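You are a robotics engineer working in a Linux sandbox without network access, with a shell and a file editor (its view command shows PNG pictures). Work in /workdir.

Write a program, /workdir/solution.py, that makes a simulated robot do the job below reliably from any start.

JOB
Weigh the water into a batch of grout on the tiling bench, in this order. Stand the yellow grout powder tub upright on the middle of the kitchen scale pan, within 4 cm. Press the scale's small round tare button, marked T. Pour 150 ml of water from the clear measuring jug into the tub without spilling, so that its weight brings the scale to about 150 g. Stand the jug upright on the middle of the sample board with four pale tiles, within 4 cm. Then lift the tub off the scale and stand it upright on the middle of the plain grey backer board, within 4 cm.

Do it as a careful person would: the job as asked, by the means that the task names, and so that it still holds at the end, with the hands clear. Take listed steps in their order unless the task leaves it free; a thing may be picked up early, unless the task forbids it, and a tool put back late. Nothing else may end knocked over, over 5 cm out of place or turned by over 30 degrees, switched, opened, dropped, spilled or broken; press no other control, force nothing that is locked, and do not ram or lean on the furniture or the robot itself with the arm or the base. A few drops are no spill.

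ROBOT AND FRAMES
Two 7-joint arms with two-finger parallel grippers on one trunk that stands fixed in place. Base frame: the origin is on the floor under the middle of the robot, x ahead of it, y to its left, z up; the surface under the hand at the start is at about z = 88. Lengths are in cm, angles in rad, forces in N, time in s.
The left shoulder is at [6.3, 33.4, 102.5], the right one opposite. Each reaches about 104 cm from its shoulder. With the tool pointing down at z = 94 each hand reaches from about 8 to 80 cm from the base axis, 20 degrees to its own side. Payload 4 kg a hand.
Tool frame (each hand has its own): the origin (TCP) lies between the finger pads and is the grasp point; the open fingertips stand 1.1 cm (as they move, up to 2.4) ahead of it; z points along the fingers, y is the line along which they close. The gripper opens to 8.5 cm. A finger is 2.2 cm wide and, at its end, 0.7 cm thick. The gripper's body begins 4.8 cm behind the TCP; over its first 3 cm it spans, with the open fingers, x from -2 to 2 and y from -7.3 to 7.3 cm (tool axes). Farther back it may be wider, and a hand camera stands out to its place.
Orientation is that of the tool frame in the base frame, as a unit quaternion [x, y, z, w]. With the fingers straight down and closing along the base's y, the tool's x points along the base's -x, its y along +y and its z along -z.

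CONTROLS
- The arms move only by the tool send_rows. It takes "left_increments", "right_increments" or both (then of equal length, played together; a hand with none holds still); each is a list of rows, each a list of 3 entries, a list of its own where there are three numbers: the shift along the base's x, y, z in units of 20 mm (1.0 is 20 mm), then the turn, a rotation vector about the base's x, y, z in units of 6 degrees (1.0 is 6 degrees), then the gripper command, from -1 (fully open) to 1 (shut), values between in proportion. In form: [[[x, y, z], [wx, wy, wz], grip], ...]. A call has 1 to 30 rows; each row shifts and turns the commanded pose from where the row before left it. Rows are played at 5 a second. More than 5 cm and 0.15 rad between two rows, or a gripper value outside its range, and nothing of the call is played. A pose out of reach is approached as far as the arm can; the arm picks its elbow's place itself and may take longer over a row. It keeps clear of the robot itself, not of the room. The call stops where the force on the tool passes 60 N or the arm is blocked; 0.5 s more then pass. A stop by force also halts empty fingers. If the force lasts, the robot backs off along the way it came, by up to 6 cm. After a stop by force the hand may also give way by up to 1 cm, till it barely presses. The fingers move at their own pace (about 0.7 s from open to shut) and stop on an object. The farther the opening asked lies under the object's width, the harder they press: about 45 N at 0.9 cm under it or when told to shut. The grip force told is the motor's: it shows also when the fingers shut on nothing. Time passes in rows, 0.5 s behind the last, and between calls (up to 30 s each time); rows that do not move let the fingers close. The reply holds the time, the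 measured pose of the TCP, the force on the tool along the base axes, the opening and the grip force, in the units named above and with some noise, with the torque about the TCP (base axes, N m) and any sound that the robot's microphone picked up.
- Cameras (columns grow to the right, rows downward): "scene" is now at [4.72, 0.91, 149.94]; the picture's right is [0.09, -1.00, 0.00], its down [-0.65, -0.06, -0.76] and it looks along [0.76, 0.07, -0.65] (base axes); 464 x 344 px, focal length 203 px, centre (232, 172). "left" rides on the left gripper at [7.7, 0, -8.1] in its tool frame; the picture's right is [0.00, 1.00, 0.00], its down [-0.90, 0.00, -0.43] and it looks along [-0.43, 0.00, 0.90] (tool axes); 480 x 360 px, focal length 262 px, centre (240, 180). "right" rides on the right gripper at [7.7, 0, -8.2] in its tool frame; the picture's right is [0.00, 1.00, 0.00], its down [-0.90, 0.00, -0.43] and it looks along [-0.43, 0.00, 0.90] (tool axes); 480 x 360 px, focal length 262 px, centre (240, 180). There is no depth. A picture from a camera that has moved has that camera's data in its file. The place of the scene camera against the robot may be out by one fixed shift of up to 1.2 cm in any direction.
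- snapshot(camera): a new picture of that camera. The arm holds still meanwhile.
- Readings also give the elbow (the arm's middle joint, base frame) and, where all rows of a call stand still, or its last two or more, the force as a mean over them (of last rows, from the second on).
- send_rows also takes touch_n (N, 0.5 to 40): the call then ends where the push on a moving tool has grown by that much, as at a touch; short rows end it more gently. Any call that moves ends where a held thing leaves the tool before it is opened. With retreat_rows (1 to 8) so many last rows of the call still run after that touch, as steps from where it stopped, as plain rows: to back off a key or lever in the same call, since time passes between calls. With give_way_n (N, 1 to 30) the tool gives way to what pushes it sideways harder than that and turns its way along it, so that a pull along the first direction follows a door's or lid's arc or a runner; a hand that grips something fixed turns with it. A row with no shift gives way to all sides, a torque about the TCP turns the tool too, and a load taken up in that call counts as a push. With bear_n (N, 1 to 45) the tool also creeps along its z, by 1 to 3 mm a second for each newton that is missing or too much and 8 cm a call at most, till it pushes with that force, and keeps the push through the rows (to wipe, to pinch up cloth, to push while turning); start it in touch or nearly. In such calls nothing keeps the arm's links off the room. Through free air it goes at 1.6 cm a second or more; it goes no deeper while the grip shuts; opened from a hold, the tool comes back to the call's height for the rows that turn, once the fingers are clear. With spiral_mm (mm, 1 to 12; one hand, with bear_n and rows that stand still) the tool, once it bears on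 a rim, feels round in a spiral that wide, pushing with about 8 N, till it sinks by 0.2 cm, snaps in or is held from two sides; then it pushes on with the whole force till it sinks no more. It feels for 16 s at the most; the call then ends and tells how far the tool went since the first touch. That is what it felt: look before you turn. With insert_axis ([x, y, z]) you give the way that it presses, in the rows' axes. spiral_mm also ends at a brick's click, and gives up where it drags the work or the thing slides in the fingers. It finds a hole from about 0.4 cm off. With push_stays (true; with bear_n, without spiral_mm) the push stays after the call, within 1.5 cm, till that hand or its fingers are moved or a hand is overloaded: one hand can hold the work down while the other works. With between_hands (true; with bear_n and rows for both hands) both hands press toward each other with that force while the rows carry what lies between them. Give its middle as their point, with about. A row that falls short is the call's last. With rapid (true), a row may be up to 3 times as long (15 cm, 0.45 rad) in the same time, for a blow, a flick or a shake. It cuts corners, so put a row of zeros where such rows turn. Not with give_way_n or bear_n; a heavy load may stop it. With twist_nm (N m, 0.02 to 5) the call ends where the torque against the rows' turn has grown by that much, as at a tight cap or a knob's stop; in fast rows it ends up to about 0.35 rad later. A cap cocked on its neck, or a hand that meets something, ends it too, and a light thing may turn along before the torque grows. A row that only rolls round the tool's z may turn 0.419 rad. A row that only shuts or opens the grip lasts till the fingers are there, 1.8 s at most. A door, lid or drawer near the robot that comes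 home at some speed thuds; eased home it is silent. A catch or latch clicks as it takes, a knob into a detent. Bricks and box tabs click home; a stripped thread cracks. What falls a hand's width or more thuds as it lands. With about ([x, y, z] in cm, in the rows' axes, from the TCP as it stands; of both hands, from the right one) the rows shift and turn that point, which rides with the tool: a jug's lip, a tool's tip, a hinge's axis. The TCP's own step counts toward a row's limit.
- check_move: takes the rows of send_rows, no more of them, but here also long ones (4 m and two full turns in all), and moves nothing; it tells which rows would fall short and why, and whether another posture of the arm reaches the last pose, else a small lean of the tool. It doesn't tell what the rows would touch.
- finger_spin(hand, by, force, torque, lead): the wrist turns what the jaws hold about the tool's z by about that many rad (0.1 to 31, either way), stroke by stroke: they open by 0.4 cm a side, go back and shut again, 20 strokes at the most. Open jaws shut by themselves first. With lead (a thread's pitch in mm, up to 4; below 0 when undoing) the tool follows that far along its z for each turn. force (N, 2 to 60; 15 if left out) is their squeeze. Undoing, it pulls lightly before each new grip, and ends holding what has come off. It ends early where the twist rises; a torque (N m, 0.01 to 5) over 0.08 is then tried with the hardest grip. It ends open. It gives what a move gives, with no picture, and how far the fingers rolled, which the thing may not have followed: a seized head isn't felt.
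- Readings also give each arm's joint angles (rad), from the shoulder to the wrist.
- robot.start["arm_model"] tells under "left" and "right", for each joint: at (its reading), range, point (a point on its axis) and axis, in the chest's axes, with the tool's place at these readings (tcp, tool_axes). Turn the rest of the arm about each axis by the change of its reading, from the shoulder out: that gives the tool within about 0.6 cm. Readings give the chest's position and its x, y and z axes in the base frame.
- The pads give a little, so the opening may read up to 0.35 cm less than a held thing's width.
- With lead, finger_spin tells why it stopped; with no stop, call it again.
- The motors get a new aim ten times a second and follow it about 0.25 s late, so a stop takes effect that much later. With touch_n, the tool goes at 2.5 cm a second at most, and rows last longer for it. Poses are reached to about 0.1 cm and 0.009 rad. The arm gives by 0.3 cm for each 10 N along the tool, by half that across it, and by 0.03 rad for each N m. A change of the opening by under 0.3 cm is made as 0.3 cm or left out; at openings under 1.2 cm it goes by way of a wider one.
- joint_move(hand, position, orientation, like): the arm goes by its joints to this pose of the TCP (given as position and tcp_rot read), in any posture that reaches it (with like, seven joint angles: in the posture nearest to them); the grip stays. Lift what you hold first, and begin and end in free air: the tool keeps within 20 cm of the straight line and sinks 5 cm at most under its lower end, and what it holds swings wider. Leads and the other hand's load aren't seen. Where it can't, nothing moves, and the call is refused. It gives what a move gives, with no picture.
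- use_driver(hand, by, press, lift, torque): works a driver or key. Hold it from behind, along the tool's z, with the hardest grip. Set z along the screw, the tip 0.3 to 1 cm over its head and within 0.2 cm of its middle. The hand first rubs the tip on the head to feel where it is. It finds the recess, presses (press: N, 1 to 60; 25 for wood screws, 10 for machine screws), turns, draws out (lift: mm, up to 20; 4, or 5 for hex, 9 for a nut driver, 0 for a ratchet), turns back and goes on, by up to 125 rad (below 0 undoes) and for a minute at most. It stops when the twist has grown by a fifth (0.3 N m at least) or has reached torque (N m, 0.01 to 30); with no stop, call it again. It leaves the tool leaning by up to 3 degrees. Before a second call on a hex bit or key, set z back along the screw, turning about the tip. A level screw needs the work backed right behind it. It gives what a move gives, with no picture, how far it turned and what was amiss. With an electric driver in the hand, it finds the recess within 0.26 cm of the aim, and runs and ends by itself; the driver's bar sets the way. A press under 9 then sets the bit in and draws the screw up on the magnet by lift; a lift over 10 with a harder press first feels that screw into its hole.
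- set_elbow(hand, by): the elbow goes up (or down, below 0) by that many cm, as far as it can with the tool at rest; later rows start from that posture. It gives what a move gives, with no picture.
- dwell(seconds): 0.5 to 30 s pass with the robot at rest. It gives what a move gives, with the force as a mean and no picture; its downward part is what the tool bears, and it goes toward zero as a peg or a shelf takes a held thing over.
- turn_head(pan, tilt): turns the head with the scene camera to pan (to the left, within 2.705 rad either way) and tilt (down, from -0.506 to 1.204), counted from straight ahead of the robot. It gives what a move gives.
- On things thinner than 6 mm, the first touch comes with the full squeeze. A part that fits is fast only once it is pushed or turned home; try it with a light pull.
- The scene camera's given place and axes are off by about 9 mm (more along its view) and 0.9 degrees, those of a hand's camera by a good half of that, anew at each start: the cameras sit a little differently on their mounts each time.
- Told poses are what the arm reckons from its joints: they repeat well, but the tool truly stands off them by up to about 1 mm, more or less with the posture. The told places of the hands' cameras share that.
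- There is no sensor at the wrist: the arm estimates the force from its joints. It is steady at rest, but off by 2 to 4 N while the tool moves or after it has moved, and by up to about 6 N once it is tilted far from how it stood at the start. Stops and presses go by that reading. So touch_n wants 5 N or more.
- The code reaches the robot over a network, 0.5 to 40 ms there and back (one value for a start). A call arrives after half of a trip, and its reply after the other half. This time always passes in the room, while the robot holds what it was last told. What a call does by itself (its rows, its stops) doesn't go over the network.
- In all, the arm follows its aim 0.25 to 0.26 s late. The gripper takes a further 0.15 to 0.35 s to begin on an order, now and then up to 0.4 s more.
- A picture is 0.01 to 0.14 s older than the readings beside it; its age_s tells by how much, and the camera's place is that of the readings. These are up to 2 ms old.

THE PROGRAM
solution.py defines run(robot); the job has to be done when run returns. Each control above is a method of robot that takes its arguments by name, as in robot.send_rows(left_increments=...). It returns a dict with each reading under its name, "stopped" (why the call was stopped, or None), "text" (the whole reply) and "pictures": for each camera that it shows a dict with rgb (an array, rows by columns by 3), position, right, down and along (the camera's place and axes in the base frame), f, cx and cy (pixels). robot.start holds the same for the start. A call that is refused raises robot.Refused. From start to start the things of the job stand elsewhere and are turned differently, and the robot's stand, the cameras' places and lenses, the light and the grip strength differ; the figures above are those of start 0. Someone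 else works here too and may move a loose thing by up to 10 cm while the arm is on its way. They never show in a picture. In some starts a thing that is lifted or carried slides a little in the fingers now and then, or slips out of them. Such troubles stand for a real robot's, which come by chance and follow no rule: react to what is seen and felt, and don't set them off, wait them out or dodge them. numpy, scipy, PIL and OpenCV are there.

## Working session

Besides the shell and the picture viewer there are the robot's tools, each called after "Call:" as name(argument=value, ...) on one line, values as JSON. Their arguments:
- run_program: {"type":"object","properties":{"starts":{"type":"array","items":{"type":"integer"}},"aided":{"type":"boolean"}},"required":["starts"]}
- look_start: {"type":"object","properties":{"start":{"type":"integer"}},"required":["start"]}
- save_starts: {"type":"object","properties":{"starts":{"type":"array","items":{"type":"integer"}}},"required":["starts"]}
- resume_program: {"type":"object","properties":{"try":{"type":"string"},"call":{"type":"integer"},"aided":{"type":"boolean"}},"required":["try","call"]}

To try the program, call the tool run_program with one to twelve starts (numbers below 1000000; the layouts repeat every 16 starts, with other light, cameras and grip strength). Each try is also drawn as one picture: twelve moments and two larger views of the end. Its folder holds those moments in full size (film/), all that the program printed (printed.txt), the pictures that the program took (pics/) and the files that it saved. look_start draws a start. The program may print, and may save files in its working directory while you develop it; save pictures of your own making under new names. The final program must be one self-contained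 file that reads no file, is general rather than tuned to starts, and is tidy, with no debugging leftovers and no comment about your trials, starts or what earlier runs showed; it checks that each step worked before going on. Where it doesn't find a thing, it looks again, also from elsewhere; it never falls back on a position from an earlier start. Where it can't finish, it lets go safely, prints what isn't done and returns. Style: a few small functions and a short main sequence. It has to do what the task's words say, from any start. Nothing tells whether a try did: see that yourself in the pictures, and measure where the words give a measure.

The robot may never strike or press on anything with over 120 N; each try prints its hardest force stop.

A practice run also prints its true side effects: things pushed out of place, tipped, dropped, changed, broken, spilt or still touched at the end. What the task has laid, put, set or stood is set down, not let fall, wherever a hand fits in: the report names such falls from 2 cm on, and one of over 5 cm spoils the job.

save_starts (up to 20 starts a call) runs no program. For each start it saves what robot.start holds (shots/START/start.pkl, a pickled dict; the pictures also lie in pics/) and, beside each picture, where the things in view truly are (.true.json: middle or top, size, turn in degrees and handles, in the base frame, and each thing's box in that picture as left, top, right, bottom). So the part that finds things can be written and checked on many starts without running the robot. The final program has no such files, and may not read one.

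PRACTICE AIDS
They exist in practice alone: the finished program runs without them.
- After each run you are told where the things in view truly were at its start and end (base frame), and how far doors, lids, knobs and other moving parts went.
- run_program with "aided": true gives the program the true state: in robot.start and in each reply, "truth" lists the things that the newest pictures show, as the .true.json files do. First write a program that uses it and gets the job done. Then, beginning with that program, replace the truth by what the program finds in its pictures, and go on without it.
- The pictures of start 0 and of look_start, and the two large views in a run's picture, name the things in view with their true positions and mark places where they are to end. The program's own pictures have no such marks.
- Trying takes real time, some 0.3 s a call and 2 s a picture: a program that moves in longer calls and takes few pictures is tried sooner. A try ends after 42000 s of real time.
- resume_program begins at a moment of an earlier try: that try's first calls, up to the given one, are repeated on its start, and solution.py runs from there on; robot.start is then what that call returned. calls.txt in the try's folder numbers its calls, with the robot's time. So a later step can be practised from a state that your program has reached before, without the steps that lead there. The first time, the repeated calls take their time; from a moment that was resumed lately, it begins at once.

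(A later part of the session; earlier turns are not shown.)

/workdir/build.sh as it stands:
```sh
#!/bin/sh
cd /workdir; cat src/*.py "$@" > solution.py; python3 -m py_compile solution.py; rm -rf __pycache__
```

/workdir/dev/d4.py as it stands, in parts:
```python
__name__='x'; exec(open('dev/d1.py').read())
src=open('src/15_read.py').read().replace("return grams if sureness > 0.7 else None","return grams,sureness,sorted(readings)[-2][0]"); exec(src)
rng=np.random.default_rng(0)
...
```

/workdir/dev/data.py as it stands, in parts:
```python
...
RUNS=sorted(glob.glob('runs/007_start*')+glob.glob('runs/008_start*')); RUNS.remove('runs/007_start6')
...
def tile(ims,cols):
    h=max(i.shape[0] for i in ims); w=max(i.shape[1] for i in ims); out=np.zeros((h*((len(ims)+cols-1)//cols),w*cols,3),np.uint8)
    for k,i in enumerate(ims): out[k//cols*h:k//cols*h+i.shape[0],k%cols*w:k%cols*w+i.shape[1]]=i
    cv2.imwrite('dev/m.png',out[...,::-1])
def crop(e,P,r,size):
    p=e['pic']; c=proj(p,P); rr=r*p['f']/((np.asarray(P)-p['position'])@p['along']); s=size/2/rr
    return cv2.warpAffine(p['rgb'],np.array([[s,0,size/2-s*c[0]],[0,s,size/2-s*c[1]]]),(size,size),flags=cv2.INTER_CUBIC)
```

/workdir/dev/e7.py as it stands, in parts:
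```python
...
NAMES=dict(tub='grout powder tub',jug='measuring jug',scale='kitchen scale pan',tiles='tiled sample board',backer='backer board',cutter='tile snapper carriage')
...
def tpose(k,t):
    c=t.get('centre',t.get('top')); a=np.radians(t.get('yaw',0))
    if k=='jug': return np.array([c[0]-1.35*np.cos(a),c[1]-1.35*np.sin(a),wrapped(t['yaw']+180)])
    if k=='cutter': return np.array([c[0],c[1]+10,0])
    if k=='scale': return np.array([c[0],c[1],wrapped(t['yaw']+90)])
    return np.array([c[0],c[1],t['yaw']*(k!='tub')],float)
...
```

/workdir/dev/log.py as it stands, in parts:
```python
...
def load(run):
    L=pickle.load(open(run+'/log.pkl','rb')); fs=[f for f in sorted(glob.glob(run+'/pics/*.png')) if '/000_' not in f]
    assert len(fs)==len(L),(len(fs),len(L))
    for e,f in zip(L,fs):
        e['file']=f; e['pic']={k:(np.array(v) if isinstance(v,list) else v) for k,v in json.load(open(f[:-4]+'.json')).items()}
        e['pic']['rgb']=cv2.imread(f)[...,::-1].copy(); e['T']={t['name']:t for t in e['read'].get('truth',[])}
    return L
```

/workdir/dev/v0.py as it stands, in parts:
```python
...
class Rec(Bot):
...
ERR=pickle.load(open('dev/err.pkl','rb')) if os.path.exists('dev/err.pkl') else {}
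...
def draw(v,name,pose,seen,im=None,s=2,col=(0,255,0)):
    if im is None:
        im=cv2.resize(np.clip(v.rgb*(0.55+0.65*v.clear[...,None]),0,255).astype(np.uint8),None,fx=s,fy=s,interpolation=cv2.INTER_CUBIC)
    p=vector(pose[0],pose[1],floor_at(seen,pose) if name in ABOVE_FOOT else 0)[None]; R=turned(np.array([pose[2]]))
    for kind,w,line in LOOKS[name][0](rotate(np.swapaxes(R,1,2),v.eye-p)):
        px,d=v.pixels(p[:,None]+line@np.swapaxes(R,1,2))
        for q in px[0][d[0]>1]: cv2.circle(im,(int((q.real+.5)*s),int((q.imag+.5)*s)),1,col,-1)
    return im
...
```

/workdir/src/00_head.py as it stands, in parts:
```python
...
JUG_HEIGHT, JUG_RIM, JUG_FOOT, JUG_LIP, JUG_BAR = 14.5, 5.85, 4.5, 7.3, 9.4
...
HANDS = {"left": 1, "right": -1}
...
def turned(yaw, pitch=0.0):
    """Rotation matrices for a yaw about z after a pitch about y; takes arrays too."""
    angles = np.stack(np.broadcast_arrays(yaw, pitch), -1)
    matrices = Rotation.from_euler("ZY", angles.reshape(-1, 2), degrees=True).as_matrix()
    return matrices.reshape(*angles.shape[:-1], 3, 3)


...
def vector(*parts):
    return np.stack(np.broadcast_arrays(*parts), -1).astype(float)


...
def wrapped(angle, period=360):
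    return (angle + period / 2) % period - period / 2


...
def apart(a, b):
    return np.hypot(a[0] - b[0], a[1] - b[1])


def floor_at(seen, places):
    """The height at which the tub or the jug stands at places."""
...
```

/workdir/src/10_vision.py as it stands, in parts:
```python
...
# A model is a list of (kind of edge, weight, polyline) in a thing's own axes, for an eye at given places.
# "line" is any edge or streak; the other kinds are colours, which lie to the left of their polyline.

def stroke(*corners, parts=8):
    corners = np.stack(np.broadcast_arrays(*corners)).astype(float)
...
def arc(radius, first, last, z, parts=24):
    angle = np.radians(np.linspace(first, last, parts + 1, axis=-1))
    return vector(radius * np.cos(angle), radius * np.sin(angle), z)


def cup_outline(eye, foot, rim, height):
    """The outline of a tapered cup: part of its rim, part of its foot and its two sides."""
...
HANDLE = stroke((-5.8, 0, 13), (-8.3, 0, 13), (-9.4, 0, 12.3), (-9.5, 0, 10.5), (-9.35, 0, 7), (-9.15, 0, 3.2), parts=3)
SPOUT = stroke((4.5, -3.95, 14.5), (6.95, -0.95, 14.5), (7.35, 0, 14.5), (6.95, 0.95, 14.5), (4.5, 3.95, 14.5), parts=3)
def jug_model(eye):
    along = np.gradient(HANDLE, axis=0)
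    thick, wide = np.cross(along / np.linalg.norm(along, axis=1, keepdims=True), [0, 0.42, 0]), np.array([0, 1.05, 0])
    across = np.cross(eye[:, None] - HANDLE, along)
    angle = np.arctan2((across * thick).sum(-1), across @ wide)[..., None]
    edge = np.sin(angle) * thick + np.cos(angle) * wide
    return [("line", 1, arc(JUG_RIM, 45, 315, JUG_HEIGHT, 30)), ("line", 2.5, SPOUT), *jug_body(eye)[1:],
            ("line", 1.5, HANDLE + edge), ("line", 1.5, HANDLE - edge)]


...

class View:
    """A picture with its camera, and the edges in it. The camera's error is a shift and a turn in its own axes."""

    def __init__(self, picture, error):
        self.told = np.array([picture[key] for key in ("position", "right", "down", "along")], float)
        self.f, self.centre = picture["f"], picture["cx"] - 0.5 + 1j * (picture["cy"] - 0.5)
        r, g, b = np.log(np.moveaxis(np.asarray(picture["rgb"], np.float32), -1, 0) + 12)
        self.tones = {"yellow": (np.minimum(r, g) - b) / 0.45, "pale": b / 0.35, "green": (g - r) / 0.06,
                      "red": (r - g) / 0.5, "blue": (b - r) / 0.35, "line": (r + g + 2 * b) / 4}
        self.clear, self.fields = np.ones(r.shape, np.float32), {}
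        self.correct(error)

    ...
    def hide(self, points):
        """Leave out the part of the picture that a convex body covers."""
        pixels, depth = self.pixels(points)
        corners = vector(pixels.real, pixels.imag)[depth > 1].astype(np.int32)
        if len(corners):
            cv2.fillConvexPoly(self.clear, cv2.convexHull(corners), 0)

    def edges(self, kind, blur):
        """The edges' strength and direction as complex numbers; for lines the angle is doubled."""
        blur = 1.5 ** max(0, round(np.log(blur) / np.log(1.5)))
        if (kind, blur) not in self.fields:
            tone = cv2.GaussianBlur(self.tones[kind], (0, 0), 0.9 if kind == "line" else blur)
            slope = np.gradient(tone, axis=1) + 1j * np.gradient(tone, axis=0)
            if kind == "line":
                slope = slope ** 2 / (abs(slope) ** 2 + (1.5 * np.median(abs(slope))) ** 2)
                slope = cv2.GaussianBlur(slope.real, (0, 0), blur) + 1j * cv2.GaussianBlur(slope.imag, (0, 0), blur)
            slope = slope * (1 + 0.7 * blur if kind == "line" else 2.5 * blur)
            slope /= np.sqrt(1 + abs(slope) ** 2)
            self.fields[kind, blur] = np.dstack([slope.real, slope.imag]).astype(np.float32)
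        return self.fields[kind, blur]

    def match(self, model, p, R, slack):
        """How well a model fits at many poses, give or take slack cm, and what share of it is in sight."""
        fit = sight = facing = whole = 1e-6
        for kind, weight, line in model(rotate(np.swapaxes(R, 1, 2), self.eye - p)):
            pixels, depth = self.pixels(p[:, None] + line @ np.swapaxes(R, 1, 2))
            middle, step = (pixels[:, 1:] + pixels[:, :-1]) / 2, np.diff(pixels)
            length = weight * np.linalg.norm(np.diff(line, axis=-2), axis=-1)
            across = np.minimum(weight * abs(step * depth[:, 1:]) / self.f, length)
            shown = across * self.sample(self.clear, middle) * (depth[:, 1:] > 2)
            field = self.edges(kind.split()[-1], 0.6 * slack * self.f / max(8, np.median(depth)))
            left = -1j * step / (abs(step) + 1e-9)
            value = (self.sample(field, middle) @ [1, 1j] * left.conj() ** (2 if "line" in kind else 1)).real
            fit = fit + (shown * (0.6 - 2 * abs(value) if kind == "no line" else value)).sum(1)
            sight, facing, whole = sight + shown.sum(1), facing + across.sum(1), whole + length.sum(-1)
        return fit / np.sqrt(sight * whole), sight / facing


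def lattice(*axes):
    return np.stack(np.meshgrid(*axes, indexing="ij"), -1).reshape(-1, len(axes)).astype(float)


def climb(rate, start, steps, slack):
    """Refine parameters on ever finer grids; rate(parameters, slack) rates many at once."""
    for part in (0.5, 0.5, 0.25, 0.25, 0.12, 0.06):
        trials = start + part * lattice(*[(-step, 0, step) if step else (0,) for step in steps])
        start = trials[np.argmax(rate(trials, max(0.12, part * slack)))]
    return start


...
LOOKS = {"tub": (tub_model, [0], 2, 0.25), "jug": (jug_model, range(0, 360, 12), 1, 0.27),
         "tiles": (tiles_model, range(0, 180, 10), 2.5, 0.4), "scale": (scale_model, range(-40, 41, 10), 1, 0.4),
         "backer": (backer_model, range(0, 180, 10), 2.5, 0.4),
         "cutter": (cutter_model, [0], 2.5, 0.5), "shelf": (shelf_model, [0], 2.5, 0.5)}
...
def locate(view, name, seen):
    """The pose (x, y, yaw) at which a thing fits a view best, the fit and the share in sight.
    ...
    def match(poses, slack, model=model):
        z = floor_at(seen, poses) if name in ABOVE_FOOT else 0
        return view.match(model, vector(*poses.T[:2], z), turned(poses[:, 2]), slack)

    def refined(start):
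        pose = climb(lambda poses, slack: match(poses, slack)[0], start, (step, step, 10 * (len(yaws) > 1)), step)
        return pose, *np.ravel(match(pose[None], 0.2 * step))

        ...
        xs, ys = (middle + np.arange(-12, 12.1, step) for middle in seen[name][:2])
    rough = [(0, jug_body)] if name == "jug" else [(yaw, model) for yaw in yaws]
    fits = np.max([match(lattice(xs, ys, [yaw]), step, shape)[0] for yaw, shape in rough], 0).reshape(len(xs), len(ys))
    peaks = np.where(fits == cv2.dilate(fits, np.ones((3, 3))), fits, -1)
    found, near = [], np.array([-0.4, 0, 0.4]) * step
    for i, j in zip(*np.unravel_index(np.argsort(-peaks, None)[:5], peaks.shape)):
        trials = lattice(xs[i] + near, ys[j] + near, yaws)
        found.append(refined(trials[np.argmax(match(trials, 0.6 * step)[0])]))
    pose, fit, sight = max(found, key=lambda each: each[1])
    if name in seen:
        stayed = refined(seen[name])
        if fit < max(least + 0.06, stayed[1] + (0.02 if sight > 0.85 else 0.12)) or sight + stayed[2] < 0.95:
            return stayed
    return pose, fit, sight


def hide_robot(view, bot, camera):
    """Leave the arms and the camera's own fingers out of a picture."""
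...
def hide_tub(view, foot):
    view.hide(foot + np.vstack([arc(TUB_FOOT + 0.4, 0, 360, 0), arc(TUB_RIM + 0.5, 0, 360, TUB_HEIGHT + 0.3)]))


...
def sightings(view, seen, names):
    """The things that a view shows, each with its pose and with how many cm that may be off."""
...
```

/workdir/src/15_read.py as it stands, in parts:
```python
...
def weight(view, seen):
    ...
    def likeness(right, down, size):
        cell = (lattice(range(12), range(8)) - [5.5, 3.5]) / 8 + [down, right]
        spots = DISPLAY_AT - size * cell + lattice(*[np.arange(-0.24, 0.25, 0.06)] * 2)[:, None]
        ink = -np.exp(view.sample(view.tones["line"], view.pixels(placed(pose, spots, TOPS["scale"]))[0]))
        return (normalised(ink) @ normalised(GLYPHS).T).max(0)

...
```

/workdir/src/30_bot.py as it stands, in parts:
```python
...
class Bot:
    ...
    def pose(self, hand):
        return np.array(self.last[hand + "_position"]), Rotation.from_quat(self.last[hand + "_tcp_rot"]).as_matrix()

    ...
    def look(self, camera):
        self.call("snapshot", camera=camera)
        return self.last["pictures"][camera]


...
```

```bash
cd /workdir
cat > dev/k10.py <<'E'
exec(open('dev/v0.py').read())
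ims=[]
for run in('runs/011_start26','runs/011_start50'):
    L=load(run); true=tpose('jug',L[2]['T'][NAMES['jug']]); print(run,true)
    for i in(2,3,next(i for i,e in enumerate(L) if i>3 and 'grip_jug/close_look' in e['tag'])):
        e=L[i]; e['run']=run; v=View(e['pic'],e['errors'][e['cam']]); v.rgb=e['pic']['rgb'].astype(np.float32); hide_robot(v,Rec(e),e['cam'])
        seen=dict(e['seen']); f=sightings(v,seen,['tub']); seen.update({k:p for k,(p,_) in f.items()}); pose,fit,sight=locate(v,'jug',seen); t=locate(v,'jug',{**seen,'jug':true})
        print(i,e['cam'],pose.round(1),round(fit,2),round(sight,2),'| near truth',t[0].round(1),round(t[1],2),round(t[2],2))
        ims.append(draw(v,'jug',pose,seen,s=1))
tile(ims,3)
E
python3 dev/k10.py
```

```text
runs/011_start26 [ 49.35 -12.69  -4.  ]
2 scene [ 41.2  13.4 144. ] 0.33 1.0 | near truth [ 49.1 -13.3  -4.6] 0.35 0.93
3 right [ 42.3  12.2 149.6] 0.27 1.0 | near truth [ 49.4 -12.1   0.4] 0.34 0.28
37 right [ 42.1  12.3 156.4] 0.33 1.0 | near truth [ 49.9 -12.1  -0.3] 0.33 0.25
runs/011_start50 [  39.07  -20.17 -140.  ]
2 scene [ 57.8  57.3 323.4] 0.34 1.0 | near truth [ 37.8 -17.7 343.6] 0.35 1.0
3 scene [ 56.2  56.5 326.5] 0.29 1.0 | near truth [ 37.5 -17.6 219.7] 0.4 1.0
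47 left [ 61.1  63.1 289.8] 0.41 1.0 | near truth [  40.7  -18.5 -123.2] 0.0 0.0
```

View /workdir/dev/m.png

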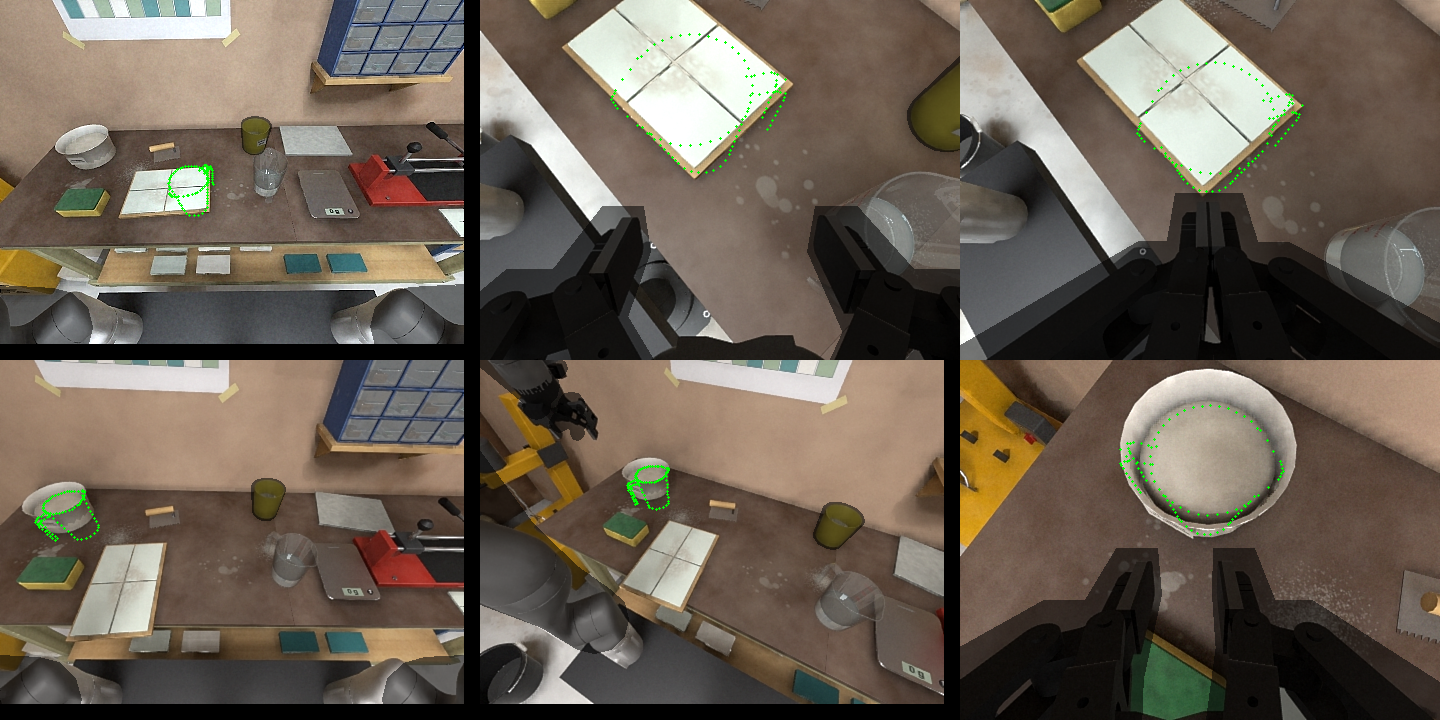

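```bash
cd /workdir && cat > dev/j1.py <<'E'
exec(open('dev/v0.py').read())
# collect frames for the jug test: first head view, head view with the jug on the tiles, hand close looks
F=[]
for run in RUNS+sorted(glob.glob('runs/009_*')+glob.glob('runs/010_*')+glob.glob('runs/011_*')):
    L=load(run); kinds=set(); true={}
    for i,e in enumerate(L):
        e['run']=run
        for k,n in NAMES.items():
            if n in e['T']: true[k]=tpose(k,e['T'][n])
        if NAMES['jug'] not in e['T'] or e['T'][NAMES['jug']]['centre'][2]>97.4 or 'tiles' not in true or e.get('held') or 'offset' in e: continue
        on=apart(true['jug'],true['tiles'])<4; parked=min(abs(e['read'][h+'_position'][1]) for h in HANDS)>50
        kind=('head' if e['cam']=='scene' else 'hand')+('_on' if on else '')
        if e['cam']=='scene' and not parked or kind in kinds: continue
        v=View(e['pic'],np.zeros(6)); hide_robot(v,Rec(e),e['cam'])
        if 'tub' in true: hide_tub(v,vector(*true['tub'][:2],floor_at(true,true['tub'])))
        if v.match(jug_model,vector(*true['jug'][:2],floor_at(true,true['jug']))[None],turned(true['jug'][2:]),0.2)[1][0]<(0.8 if kind!='hand_on' else 0.5): continue
        kinds.add(kind); F.append(dict(run=run[5:],i=i,kind=kind,pic=e['pic'],clear=v.clear.astype(np.uint8),true=dict(true),err=np.zeros(6) if kind=='head' else e.get('errors',{}).get(e['cam'],ERR.get((run,e['cam']),np.zeros(6)))))
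pickle.dump(F,open('dev/jugset.pkl','wb'))
from collections import Counter; print(Counter(f['kind'] for f in F))
ims=[]
for kind in('head','head_on'):
    for f in [f for f in F if f['kind']==kind][-12:]:
        ims.append(crop(f,[*f['true']['jug'][:2],96],15,120))
for kind in('hand',):
    for f in [f for f in F if f['kind']==kind][-12:]:
        ims.append(crop(f,[*f['true']['jug'][:2],96],15,120))
tile(ims,12)
E
python3 dev/j1.py
```

```text
Counter({'head': 39, 'hand': 37, 'hand_on': 36, 'head_on': 36})
```

View /workdir/dev/m.png

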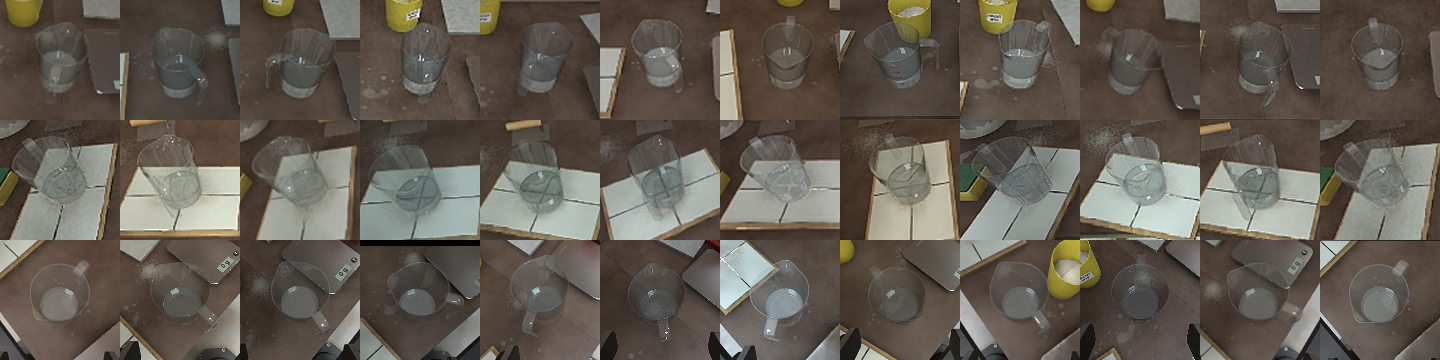

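```bash
cd /workdir && cat > dev/j2.py <<'E'
exec(open('dev/v0.py').read())
F=pickle.load(open('dev/jugset.pkl','rb'))
class V2(View):
    def edges(self,kind,blur):
        if kind!='line' or not S: return View.edges(self,kind,blur)
        blur = 1.5 ** max(0, round(np.log(blur) / np.log(1.5)))
        if ('f', blur) not in self.fields:
            tone = cv2.GaussianBlur(self.tones[kind], (0, 0), 0.9)
            slope = np.gradient(tone, axis=1) + 1j * np.gradient(tone, axis=0)
            harsh=cv2.dilate(abs(slope).astype(np.float32),np.ones((D,D)))
            slope = slope ** 2 / (abs(slope) ** 2 + (M * np.median(abs(slope))) ** 2)/(1+(harsh/S)**4)
            slope = cv2.GaussianBlur(slope.real, (0, 0), blur) + 1j * cv2.GaussianBlur(slope.imag, (0, 0), blur)
            slope = slope * (1 + 0.7 * blur)
            slope /= np.sqrt(1 + abs(slope) ** 2)
            self.fields['f', blur] = np.dstack([slope.real, slope.imag]).astype(np.float32)
        return self.fields['f', blur]
_jm,_jb=jug_model,jug_body
def jug_body(eye): return _jb(eye)+[('blue',G,l) for l in cup_outline(eye,JUG_FOOT,JUG_RIM,JUG_HEIGHT) if G]
def jug_model(eye):
    global jug_body
    b=jug_body; jug_body=_jb; m=_jm(eye); jug_body=b
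    return m+jug_body(eye)[4:]
LOOKS['jug']=(jug_model,*LOOKS['jug'][1:])
def mk(f,hide=False):
    v=V2(f['pic'],f['err']); v.clear=f['clear'].astype(np.float32); t=f['true']['jug']; v.tones['blue']=v.tones['blue']*B
    if hide: v.hide(vector(*t[:2],floor_at(f['true'],t))+np.vstack([arc(4.5,0,360,0),arc(6.5,0,360,14.5)]))
    return v
for arg in sys.argv[1:]:
    S,D,M,G,B=eval(arg); out={}
    for f in F:
        seen={k:p for k,p in f['true'].items() if k!='jug'}; t=f['true']['jug']; v=mk(f)
        z=floor_at(seen,t); m=lambda poses,slack:v.match(jug_model,vector(*poses.T[:2],z),turned(poses[:,2]),slack)[0]
        tr=t+lattice(*[np.arange(-2,2.1,0.5) if f['kind']=='head' else [0]]*2,[0]); p=climb(m,tr[np.argmax(m(tr,0.5))],(1,1,10),1)
        c=locate(mk(f,True),'jug',seen if f['kind']=='head' else {**seen,'jug':t+([0,0,0] if '_on' in f['kind'] else [0,9,0])})
        out.setdefault(f['kind'],[]).append((m(p[None],0.2)[0],c[1]))
    print(arg,*[f"| {k} true {np.percentile(np.array(o)[:,0],[0,50]).round(2)} clutter {np.percentile(np.array(o)[:,1],[50,100]).round(2)} ratio {np.max(np.array(o)[:,1]/np.array(o)[:,0]):.2f}" for k,o in out.items()],flush=True)
E
(time python3 dev/j2.py 0,3,1.5,0,1 0.2,5,1.5,0,1 0.12,5,1.5,0,1 > dev/o0.txt 2>&1 & python3 dev/j2.py 0.2,5,1.5,0.5,3 0.15,5,2.5,0,1 0.15,5,1.5,1,3  > dev/o1.txt 2>&1; wait); cat dev/o0.txt dev/o1.txt
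```

```text
0,3,1.5,0,1 | head true [0.31 0.43] clutter [0.32 0.41] ratio 1.04 | hand true [0.43 0.53] clutter [0.13 0.4 ] ratio 0.92 | hand_on true [0.37 0.45] clutter [0.3  0.38] ratio 0.74 | head_on true [0.28 0.42] clutter [0.25 0.36] ratio 0.88
0.2,5,1.5,0,1 | head true [0.27 0.39] clutter [0.26 0.36] ratio 0.98 | hand true [0.41 0.49] clutter [0.09 0.34] ratio 0.70 | hand_on true [0.31 0.42] clutter [0.28 0.36] ratio 0.73 | head_on true [0.25 0.37] clutter [0.22 0.33] ratio 0.85
0.12,5,1.5,0,1 | head true [0.16 0.27] clutter [0.22 0.31] ratio 1.40 | hand true [0.26 0.38] clutter [0.08 0.12] ratio 0.34 | hand_on true [0.21 0.33] clutter [0.22 0.33] ratio 0.75 | head_on true [0.16 0.27] clutter [0.18 0.27] ratio 0.92
0.2,5,1.5,0.5,3 | head true [0.3 0.4] clutter [0.26 0.35] ratio 0.87 | hand true [0.34 0.42] clutter [0.07 0.14] ratio 0.30 | hand_on true [0.28 0.38] clutter [0.25 0.33] ratio 0.73 | head_on true [0.26 0.35] clutter [0.2 0.3] ratio 0.80
0.15,5,2.5,0,1 | head true [0.18 0.29] clutter [0.2 0.3] ratio 1.01 | hand true [0.3  0.41] clutter [0.06 0.12] ratio 0.29 | hand_on true [0.22 0.34] clutter [0.22 0.33] ratio 0.74 | head_on true [0.17 0.28] clutter [0.18 0.28] ratio 0.90
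0.15,5,1.5,1,3 | head true [0.29 0.37] clutter [0.24 0.32] ratio 0.86 | hand true [0.28 0.36] clutter [0.06 0.11] ratio 0.31 | hand_on true [0.23 0.33] clutter [0.21 0.28] ratio 0.76 | head_on true [0.24 0.31] clutter [0.17 0.26] ratio 0.82
real	1m38.152s
user	1m35.412s
sys	0m2.071s
```

```bash
cd /workdir && cat > dev/j3.py <<'E'
exec(open('dev/j2.py').read().split('for arg in')[0])
class V2(View):
    def edges(self,kind,blur):
        blur = 1.5 ** max(0, round(np.log(blur) / np.log(1.5)))
        if (kind, blur) not in self.fields:
            def grad(k):
                tone = cv2.GaussianBlur(self.tones[k], (0, 0), 0.9); return np.gradient(tone, axis=1) + 1j * np.gradient(tone, axis=0)
            slope=grad(kind); harsh=cv2.dilate(abs(grad('line')).astype(np.float32),np.ones((D,D)))
            if kind=='line': slope = slope ** 2 / (abs(slope) ** 2 + (M * np.median(abs(slope))) ** 2)
            slope=slope/(1+(harsh/(S if kind=='line' else S2))**4)
            slope = cv2.GaussianBlur(slope.real, (0, 0), blur) + 1j * cv2.GaussianBlur(slope.imag, (0, 0), blur)
            slope = slope * (1 + 0.7 * blur if kind == "line" else 2.5 * blur)
            slope /= np.sqrt(1 + abs(slope) ** 2)
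            self.fields[kind, blur] = np.dstack([slope.real, slope.imag]).astype(np.float32)
        return self.fields[kind, blur]
for arg in sys.argv[1:]:
    S,S2,D,M,G,B=eval(arg); out={}; W=[]
    for f in F:
        if f['kind']=='hand_on': continue
        seen={k:p for k,p in f['true'].items() if k!='jug'}; t=f['true']['jug']; v=mk(f)
        z=floor_at(seen,t); m=lambda poses,slack:v.match(jug_model,vector(*poses.T[:2],z),turned(poses[:,2]),slack)[0]
        tr=t+lattice(*[np.arange(-2,2.1,0.5) if f['kind']=='head' else [0]]*2,[0]); p=climb(m,tr[np.argmax(m(tr,0.5))],(1,1,10),1)
        c=locate(mk(f,True),'jug',seen if f['kind']=='head' else {**seen,'jug':t+([0,0,0] if '_on' in f['kind'] else [0,9,0])})
        out.setdefault(f['kind'],[]).append((m(p[None],0.2)[0],c[1]))
        if f['kind']=='head': W.append((c[1]/m(p[None],0.2)[0],c[0][:2].round().tolist()))
    print(arg,*[f"| {k} {np.percentile(np.array(o)[:,0],[0,50]).round(2)} cl {np.percentile(np.array(o)[:,1],[50,100]).round(2)} r {np.max(np.array(o)[:,1]/np.array(o)[:,0]):.2f}" for k,o in out.items()],[w[1] for w in sorted(W)[-4:]],flush=True)
E
(python3 dev/j3.py .2,.12,5,1.5,1,3 .2,.12,5,1.5,1,6 .2,.08,5,1.5,2,6 .25,.12,5,2.5,1,4 > dev/o0.txt 2>&1 & python3 dev/j3.py .15,.15,5,1.5,1,4 .2,.2,5,1.5,1,4 .2,.12,7,1.5,2,3 .3,.1,5,1.5,1.5,5 > dev/o1.txt 2>&1; wait); cat dev/o0.txt dev/o1.txt
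```

```text
.2,.12,5,1.5,1,3 | head [0.24 0.34] cl [0.22 0.3 ] r 0.87 | hand [0.3  0.37] cl [0.06 0.12] r 0.29 | head_on [0.22 0.29] cl [0.16 0.26] r 0.85 [[47.0, -15.0], [46.0, 10.0], [45.0, -14.0], [40.0, -21.0]]
.2,.12,5,1.5,1,6 | head [0.27 0.4 ] cl [0.26 0.34] r 0.84 | hand [0.32 0.39] cl [0.06 0.12] r 0.30 | head_on [0.26 0.33] cl [0.18 0.29] r 0.83 [[47.0, -15.0], [46.0, 10.0], [45.0, -14.0], [40.0, -21.0]]
.2,.08,5,1.5,2,6 | head [0.21 0.3 ] cl [0.2  0.28] r 0.92 | hand [0.25 0.31] cl [0.05 0.1 ] r 0.33 | head_on [0.2  0.25] cl [0.14 0.23] r 0.87 [[45.0, -14.0], [47.0, -15.0], [33.0, 42.0], [40.0, -21.0]]
.25,.12,5,2.5,1,4 | head [0.26 0.36] cl [0.23 0.31] r 0.84 | hand [0.29 0.37] cl [0.05 0.12] r 0.31 | head_on [0.23 0.3 ] cl [0.17 0.26] r 0.87 [[45.0, -4.0], [47.0, 10.0], [40.0, -21.0], [45.0, -14.0]]
.15,.15,5,1.5,1,4 | head [0.24 0.35] cl [0.23 0.3 ] r 0.83 | hand [0.28 0.36] cl [0.06 0.11] r 0.28 | head_on [0.22 0.29] cl [0.16 0.26] r 0.86 [[47.0, 10.0], [47.0, -15.0], [45.0, -14.0], [40.0, -21.0]]
.2,.2,5,1.5,1,4 | head [0.32 0.41] cl [0.27 0.34] r 0.84 | hand [0.31 0.39] cl [0.06 0.12] r 0.30 | head_on [0.27 0.34] cl [0.18 0.28] r 0.81 [[38.0, 1.0], [38.0, -18.0], [38.0, -13.0], [45.0, -14.0]]
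.2,.12,7,1.5,2,3 | head [0.2 0.3] cl [0.2  0.27] r 0.87 | hand [0.24 0.3 ] cl [0.05 0.09] r 0.28 | head_on [0.17 0.24] cl [0.13 0.22] r 0.89 [[46.0, -15.0], [46.0, 10.0], [45.0, -14.0], [40.0, -21.0]]
.3,.1,5,1.5,1.5,5 | head [0.27 0.36] cl [0.23 0.31] r 0.86 | hand [0.29 0.36] cl [0.06 0.1 ] r 0.35 | head_on [0.25 0.3 ] cl [0.17 0.26] r 0.83 [[47.0, -15.0], [47.0, 10.0], [45.0, -14.0], [40.0, -21.0]]
```

```bash
cd /workdir && cat > dev/j4.py <<'E'
exec(open('dev/j3.py').read().split('for arg in sys')[0])
def cands(v,seen,xs,ys,n=10):
    def match(poses,slack,model=None): return v.match(model or jug_model,vector(*poses.T[:2],floor_at(seen,poses)),turned(poses[:,2]),slack)
    fits=match(lattice(xs,ys,[0]),1,jug_body)[0].reshape(len(xs),len(ys)); peaks=np.where(fits==cv2.dilate(fits,np.ones((3,3))),fits,-1); out=[]; near=np.array([-.4,0,.4])
    for i,j in zip(*np.unravel_index(np.argsort(-peaks,None)[:n],peaks.shape)):
        tr=lattice(xs[i]+near,ys[j]+near,range(0,360,12)); p=climb(lambda q,s:match(q,s)[0],tr[np.argmax(match(tr,.6)[0])],(1,1,10),1); out.append((p,*np.ravel(match(p[None],.2))))
    return out
for arg in sys.argv[1:]:
    S,S2,D,M,G,B=eval(arg); out={}; W=[]
    for f in F:
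        if f['kind']=='hand_on': continue
        seen={k:p for k,p in f['true'].items() if k!='jug'}; t=f['true']['jug']; v=mk(f)
        xs,ys=(np.arange(28,96.),np.arange(-62,62.)) if f['kind']!='head_on' else (t[0]+np.arange(-12,12.1),t[1]+np.arange(-12,12.1))
        C=cands(v,seen if f['kind']=='head_on' else {},xs,ys); d=[apart(c[0],t) for c in C]
        good=max([c for c,x in zip(C,d) if x<3.5],key=lambda c:c[1],default=(t+9,0.01,1)); bad=max([c for c,x in zip(C,d) if x>7 and c[2]>0.4],key=lambda c:c[1],default=(t,0,0))
        out.setdefault(f['kind'],[]).append((good[1],bad[1],next((k for k,x in enumerate(d) if x<3.5),99),abs(wrapped(good[0][2]-t[2])),apart(good[0],t)))
        if f['kind']=='head': W.append((bad[1]/good[1],bad[0][:2].round().astype(int).tolist()))
    print(arg,[w[1] for w in sorted(W)[-3:]])
    for k,o in out.items():
        o=np.array(o); print('  ',k,np.percentile(o[:,0],[0,50]).round(2),'cl',np.percentile(o[:,1],[50,100]).round(2),f"r {np.max(o[:,1]/o[:,0]):.2f} rank {o[:,2].max():.0f} yaw>15: {(o[:,3]>15).sum()} yaw90% {np.percentile(o[:,3],90):.1f} err {np.percentile(o[:,4],[50,100]).round(2)}",flush=True)
E
(python3 dev/j4.py 9,9,5,1.5,0,1 .2,.2,5,1.5,1,4 .2,.12,5,1.5,1,6 > dev/o0.txt 2>&1 & python3 dev/j4.py .15,.15,5,1.5,1,6 .2,.15,5,1.5,1.5,6 .2,.2,5,1.5,0,4 > dev/o1.txt 2>&1; wait); cat dev/o0.txt dev/o1.txt
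```

```text
9,9,5,1.5,0,1 [[30, -60], [58, 57], [41, 13]]
   head [0.32 0.43] cl [0.32 0.41] r 1.04 rank 3 yaw>15: 3 yaw90% 11.4 err [1.16 2.75]
   hand [0.37 0.53] cl [0.32 0.37] r 0.95 rank 0 yaw>15: 1 yaw90% 1.5 err [0.19 0.45]
   head_on [0.33 0.41] cl [0.29 0.34] r 1.00 rank 0 yaw>15: 12 yaw90% 146.0 err [0.45 1.38]
.2,.2,5,1.5,1,4 [[39, -22], [43, 14], [46, 16]]
   head [0.32 0.41] cl [0.21 0.27] r 0.67 rank 0 yaw>15: 5 yaw90% 59.5 err [1.17 2.67]
   hand [0.31 0.38] cl [0.19 0.26] r 0.71 rank 0 yaw>15: 2 yaw90% 1.6 err [0.22 0.53]
   head_on [0.23 0.33] cl [0.19 0.25] r 0.87 rank 0 yaw>15: 14 yaw90% 153.2 err [0.41 1.51]
.2,.12,5,1.5,1,6 [[28, -44], [47, -20], [34, 42]]
   head [0.27 0.39] cl [0.21 0.26] r 0.68 rank 0 yaw>15: 3 yaw90% 8.6 err [1.2  2.67]
   hand [0.31 0.39] cl [0.18 0.26] r 0.68 rank 0 yaw>15: 2 yaw90% 1.8 err [0.22 0.53]
   head_on [0.22 0.32] cl [0.18 0.22] r 0.81 rank 0 yaw>15: 14 yaw90% 153.2 err [0.4  1.38]
.15,.15,5,1.5,1,6 [[47, -20], [39, -22], [40, -24]]
   head [0.27 0.38] cl [0.19 0.25] r 0.65 rank 0 yaw>15: 7 yaw90% 66.4 err [1.13 2.69]
   hand [0.29 0.36] cl [0.17 0.25] r 0.67 rank 0 yaw>15: 2 yaw90% 2.0 err [0.22 0.53]
   head_on [0.21 0.31] cl [0.16 0.2 ] r 0.88 rank 0 yaw>15: 14 yaw90% 150.1 err [0.38 1.38]
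.2,.15,5,1.5,1.5,6 [[41, -24], [39, -22], [47, -20]]
   head [0.32 0.43] cl [0.21 0.28] r 0.62 rank 0 yaw>15: 5 yaw90% 59.5 err [1.16 2.67]
   hand [0.3  0.37] cl [0.17 0.27] r 0.74 rank 0 yaw>15: 2 yaw90% 1.8 err [0.22 0.51]
   head_on [0.23 0.33] cl [0.18 0.24] r 0.86 rank 0 yaw>15: 15 yaw90% 146.0 err [0.39 1.53]
.2,.2,5,1.5,0,4 [[79, 4], [68, -3], [95, -44]]
   head [0.27 0.39] cl [0.26 0.36] r 0.99 rank 1 yaw>15: 8 yaw90% 139.5 err [1.16 2.67]
   hand [0.36 0.49] cl [0.24 0.31] r 0.72 rank 0 yaw>15: 1 yaw90% 1.6 err [0.19 0.45]
   head_on [0.26 0.35] cl [0.22 0.28] r 0.87 rank 0 yaw>15: 13 yaw90% 153.2 err [0.45 1.16]
```

```bash
cd /workdir && cat > dev/ed.py <<'E'
def sub(p,*pairs):
    s=open(p).read()
    for a,b in pairs:
        assert s.count(a)==1,a
        s=s.replace(a,b)
    open(p,'w').write(s)
E
python3 - <<'E'
exec(open('dev/ed.py').read())
s=open('src/10_vision.py').read()
old=s[s.index("    def edges(self"):s.index("    def match(self")]
sub('src/10_vision.py',(old,'''    def edges(self, kind, blur):
        """The edges' strength and direction as complex numbers; for lines the angle is doubled."""
        blur = 1.5 ** max(0, round(np.log(blur) / np.log(1.5)))
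        if (kind, blur) not in self.fields:
            if "line" in kind:
                slope = self.slope ** 2 / (abs(self.slope) ** 2 + (1.5 * np.median(abs(self.slope))) ** 2)
                slope = slope * (1 + 0.7 * blur)
            else:
                slope = slope_of(self.tones[kind]) * 2.5 * blur
            if "faint" in kind:
                slope = slope / (1 + (cv2.dilate(abs(self.slope), np.ones((5, 5))) / 0.2) ** 4)
            field = cv2.GaussianBlur(np.dstack([slope.real, slope.imag]).astype(np.float32), (0, 0), blur)
            self.fields[kind, blur] = field / np.sqrt(1 + (field ** 2).sum(-1, keepdims=True))
        return self.fields[kind, blur]

'''),
('''"blue": (b - r) / 0.35, "line": (r + g + 2 * b) / 4}
''','''"blue": (b - r) / 0.35, "faint grey": (b - r) / 0.09}
        self.light = (r + g + 2 * b) / 4
        self.slope = slope_of(cv2.GaussianBlur(self.light, (0, 0), 0.9))
'''),
('''class View:''','''def slope_of(image):
    return np.gradient(image, axis=1) + 1j * np.gradient(image, axis=0)


class View:'''),
('self.edges(kind.split()[-1], ','self.edges(kind.replace("no ", ""), '),
('''the other kinds are colours, which lie to the left of their polyline.
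''','''the other kinds are colours, which lie to the left of their polyline.
# "faint" kinds leave harsh edges out, since clear plastic makes none.
'''),
('''def jug_body(eye):
    outline = cup_outline(eye, JUG_FOOT, JUG_RIM, JUG_HEIGHT)
    return [("line", 1, line) for line in (arc(JUG_RIM, 0, 360, JUG_HEIGHT), *outline[1:])]
''','''def jug_body(eye, gap=0):
    outline = cup_outline(eye, JUG_FOOT, JUG_RIM, JUG_HEIGHT)
    return ([("faint line", 1, line) for line in (arc(JUG_RIM, gap, 360 - gap, JUG_HEIGHT, 30), *outline[1:])]
            + [("faint grey", 1, line) for line in outline])
'''),
('''    return [("line", 1, arc(JUG_RIM, 45, 315, JUG_HEIGHT, 30)), ("line", 2.5, SPOUT), *jug_body(eye)[1:],
            ("line", 1.5, HANDLE + edge), ("line", 1.5, HANDLE - edge)]''','''    return [*jug_body(eye, 45), ("line", 2.5, SPOUT), ("line", 1.5, HANDLE + edge), ("line", 1.5, HANDLE - edge)]'''))
sub('src/15_read.py',('view.tones["line"]','view.light'))
E
./build.sh; cat > dev/j5.py <<'E'
exec(open('dev/v0.py').read())
F=pickle.load(open('dev/jugset.pkl','rb'))
s=open('dev/j4.py').read(); exec(s[s.index('def cands'):s.index('for arg in sys.argv[1:]')])
out={}
for f in F:
    if (f['kind'][:4]=='head')!=int(sys.argv[1]): continue
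    seen={k:p for k,p in f['true'].items() if k!='jug'}; t=f['true']['jug']; v=View(f['pic'],f['err']); v.clear=f['clear'].astype(np.float32); on='_on' in f['kind']
    xs,ys=(np.arange(28,96.),np.arange(-62,62.)) if not on else (t[0]+np.arange(-12,12.1),t[1]+np.arange(-12,12.1))
    C=cands(v,seen if on else {},xs,ys); d=[apart(c[0],t) for c in C]
    good=max([c for c,x in zip(C,d) if x<3.5],key=lambda c:c[1],default=(t+9,0.01,1)); bad=max([c for c,x in zip(C,d) if x>7 and c[2]>0.4],key=lambda c:c[1],default=(t,0,0))
    out.setdefault(f['kind'],[]).append((good[1],bad[1],next((k for k,x in enumerate(d) if x<3.5),99),abs(wrapped(good[0][2]-t[2])),apart(good[0],t)))
    if f['kind']=='hand' and abs(wrapped(good[0][2]-t[2]))>10: print(f['run'],f['i'],good,np.linalg.norm(v.eye-[*t[:2],97]).round())
for k,o in out.items():
    o=np.array(o); print('  ',k,np.percentile(o[:,0],[0,10,50]).round(2),'cl',np.percentile(o[:,1],[50,90,100]).round(2),f"r {np.max(o[:,1]/o[:,0]):.2f} rank {o[:,2].max():.0f} yaw>15: {(o[:,3]>15).sum()} yaw90% {np.percentile(o[:,3],90):.1f} err {np.percentile(o[:,4],[50,100]).round(2)}",flush=True)
E
(python3 dev/j5.py 0 > dev/o0.txt 2>&1 & python3 dev/j5.py 1 > dev/o1.txt 2>&1; wait); cat dev/o0.txt dev/o1.txt
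```

```text
008_start10 2 (array([ 49.1 , -12.23, 118.1 ]), np.float64(0.31503005114395444), np.float64(0.7851663901444824)) 30.0
008_start318 2 (array([ 38.59,  -0.22, 288.2 ]), np.float64(0.3267285675567181), np.float64(1.0)) 29.0
   hand [0.32 0.33 0.4 ] cl [0.22 0.26 0.29] r 0.81 rank 0 yaw>15: 2 yaw90% 1.5 err [0.22 0.53]
   hand_on [0.31 0.32 0.37] cl [0.18 0.24 0.28] r 0.88 rank 0 yaw>15: 0 yaw90% 3.0 err [0.2 0.6]
   head [0.33 0.36 0.42] cl [0.22 0.26 0.29] r 0.75 rank 0 yaw>15: 4 yaw90% 22.9 err [1.2  2.81]
   head_on [0.27 0.32 0.35] cl [0.22 0.24 0.28] r 0.85 rank 0 yaw>15: 15 yaw90% 153.9 err [0.43 1.53]
```

```bash
cd /workdir && cat > dev/j6.py <<'E'
exec(open('dev/v0.py').read())
F=pickle.load(open('dev/jugset.pkl','rb')); ims=[]; M=[]
for f in F:
    if f['kind'][:4]!='hand': continue
    v=View(f['pic'],f['err']); v.clear=f['clear'].astype(np.float32); t=f['true']['jug']; z=floor_at(f['true'],t)
    m=lambda poses,slack:v.match(jug_model,vector(*poses.T[:2],z),turned(poses[:,2]),slack)[0]
    P=[climb(m,t+[0,0,a],(1,1,10),1) for a in range(0,360,30)]; sc=[m(p[None],.2)[0] for p in P]
    k=1+np.argmax(sc[1:]); M.append((round(sc[0]-sc[k],3),f['run'],f['kind']))
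    if sc[0]-sc[k]<0.012:
        v.rgb=f['pic']['rgb'].astype(np.float32); ims.append(draw(v,'jug',P[0],f['true'],draw(v,'jug',P[k],f['true'],s=1,col=(255,0,0)),s=1))
print([(float(a),b,c) for a,b,c in sorted(M)[:7]],np.median([m[0] for m in M])); tile(ims[:3],3)
E
python3 dev/j6.py
```

```text
[(0.054, '007_start4', 'hand_on'), (0.06, '010_start17', 'hand_on'), (0.061, '010_start16', 'hand'), (0.064, '008_start10', 'hand'), (0.067, '010_start20', 'hand_on'), (0.068, '011_start30', 'hand_on'), (0.069, '009_start16', 'hand')] 0.098Traceback (most recent call last):
  File "/workdir/dev/j6.py", line 11, in <module>
    print([(float(a),b,c) for a,b,c in sorted(M)[:7]],np.median([m[0] for m in M])); tile(ims[:3],3)
                                                                                     ~~~~^^^^^^^^^^^
  File "<string>", line 25, in tile
ValueError: max() iterable argument is empty
```

View /workdir/dev/m.png

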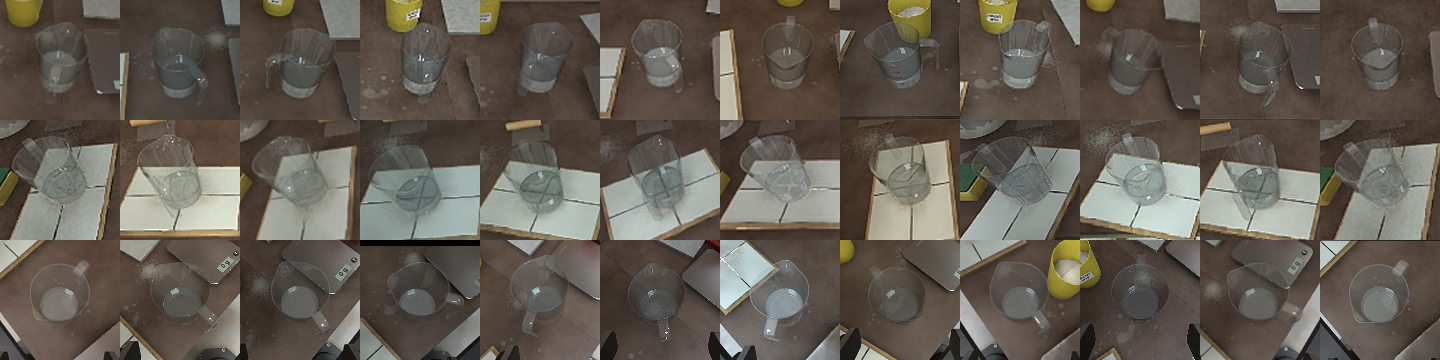

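```bash
cd /workdir && python3 - <<'E'
exec(open('dev/ed.py').read())
sub('src/10_vision.py',('''    pose, fit, sight = max(found, key=lambda each: each[1])
''','''    x, y, _ = max(found, key=lambda each: each[1])[0]
    trials = lattice([x], [y], np.linspace(yaws[0], yaws[-1], 2 * len(yaws) - 1))
    found.append(refined(trials[np.argmax(match(trials, 0.3 * step)[0])]))
    pose, fit, sight = max(found, key=lambda each: each[1])
'''))
E
./build.sh; cat > dev/k11.py <<'E'
exec(open('dev/v0.py').read())
L=load('runs/011_start50'); idx=[]
for i,e in enumerate(L):
    r=e['read']
    if 104<r['time']<126 and NAMES['tub'] in e['T']:
        t=e['T'][NAMES['tub']]; print(i,round(r['time']),e['cam'],e['tag'][-30:],r['left_position'],r['left_opening'],t['centre'],t['tilt'],t['foot_top_z']); idx.append(i)
F=pickle.load(open('dev/jugset.pkl','rb')); E=[]
for f in F:
    if f['kind']!='hand': continue
    v=View(f['pic'],f['err']); v.clear=f['clear'].astype(np.float32); p=locate(v,'jug',{})[0]; E.append(abs(wrapped(p[2]-f['true']['jug'][2])))
print(np.sort(E)[-4:])
E
python3 dev/k11.py; grep -n "" runs/011_start50/calls.txt | awk -F'[ :]+' '1' | sed -n '44,62p' | cut -c1-150
```

```text
21 106 scene stand_tub/take_hold/take_hold [65.62, -15.52, 103.77] 3.6 [71.0, -16.7, 94.0] 0 [88.0, 100.0]
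22 106 left stand_tub/take_hold/take_hold [65.62, -15.52, 103.77] 3.6 [71.0, -16.7, 94.0] 0 [88.0, 100.0]
23 112 left lift/carry/well_held/well_held [65.66, -17.68, 102.56] 0.27 [71.6, -16.8, 94.0] 0 [88.0, 100.0]
24 123 left stand_tub/deliver/let_go [63.72, -3.86, 105.55] 3.2 [68.0, -17.1, 94.0] 0 [88.0, 100.0]
[1.7 2.  2.1 2.1]
44:44 74.0 s joint_move
45:45 74.0 s check_move
46:46 75.1 s send_rows
47:47 75.1 s snapshot
48:48 76.5 s send_rows
49:49 77.2 s send_rows
50:50 81.8 s joint_move
51:51 81.8 s snapshot
52:52 85.7 s joint_move
53:53 85.7 s check_move
54:54 86.8 s send_rows
55:55 86.8 s snapshot
56:56 88.2 s send_rows
57:57 89.1 s send_rows
58:58 92.2 s joint_move
59:59 92.2 s snapshot
60:60 92.8 s snapshot
61:61 98.7 s joint_move
62:62 98.7 s check_move
```

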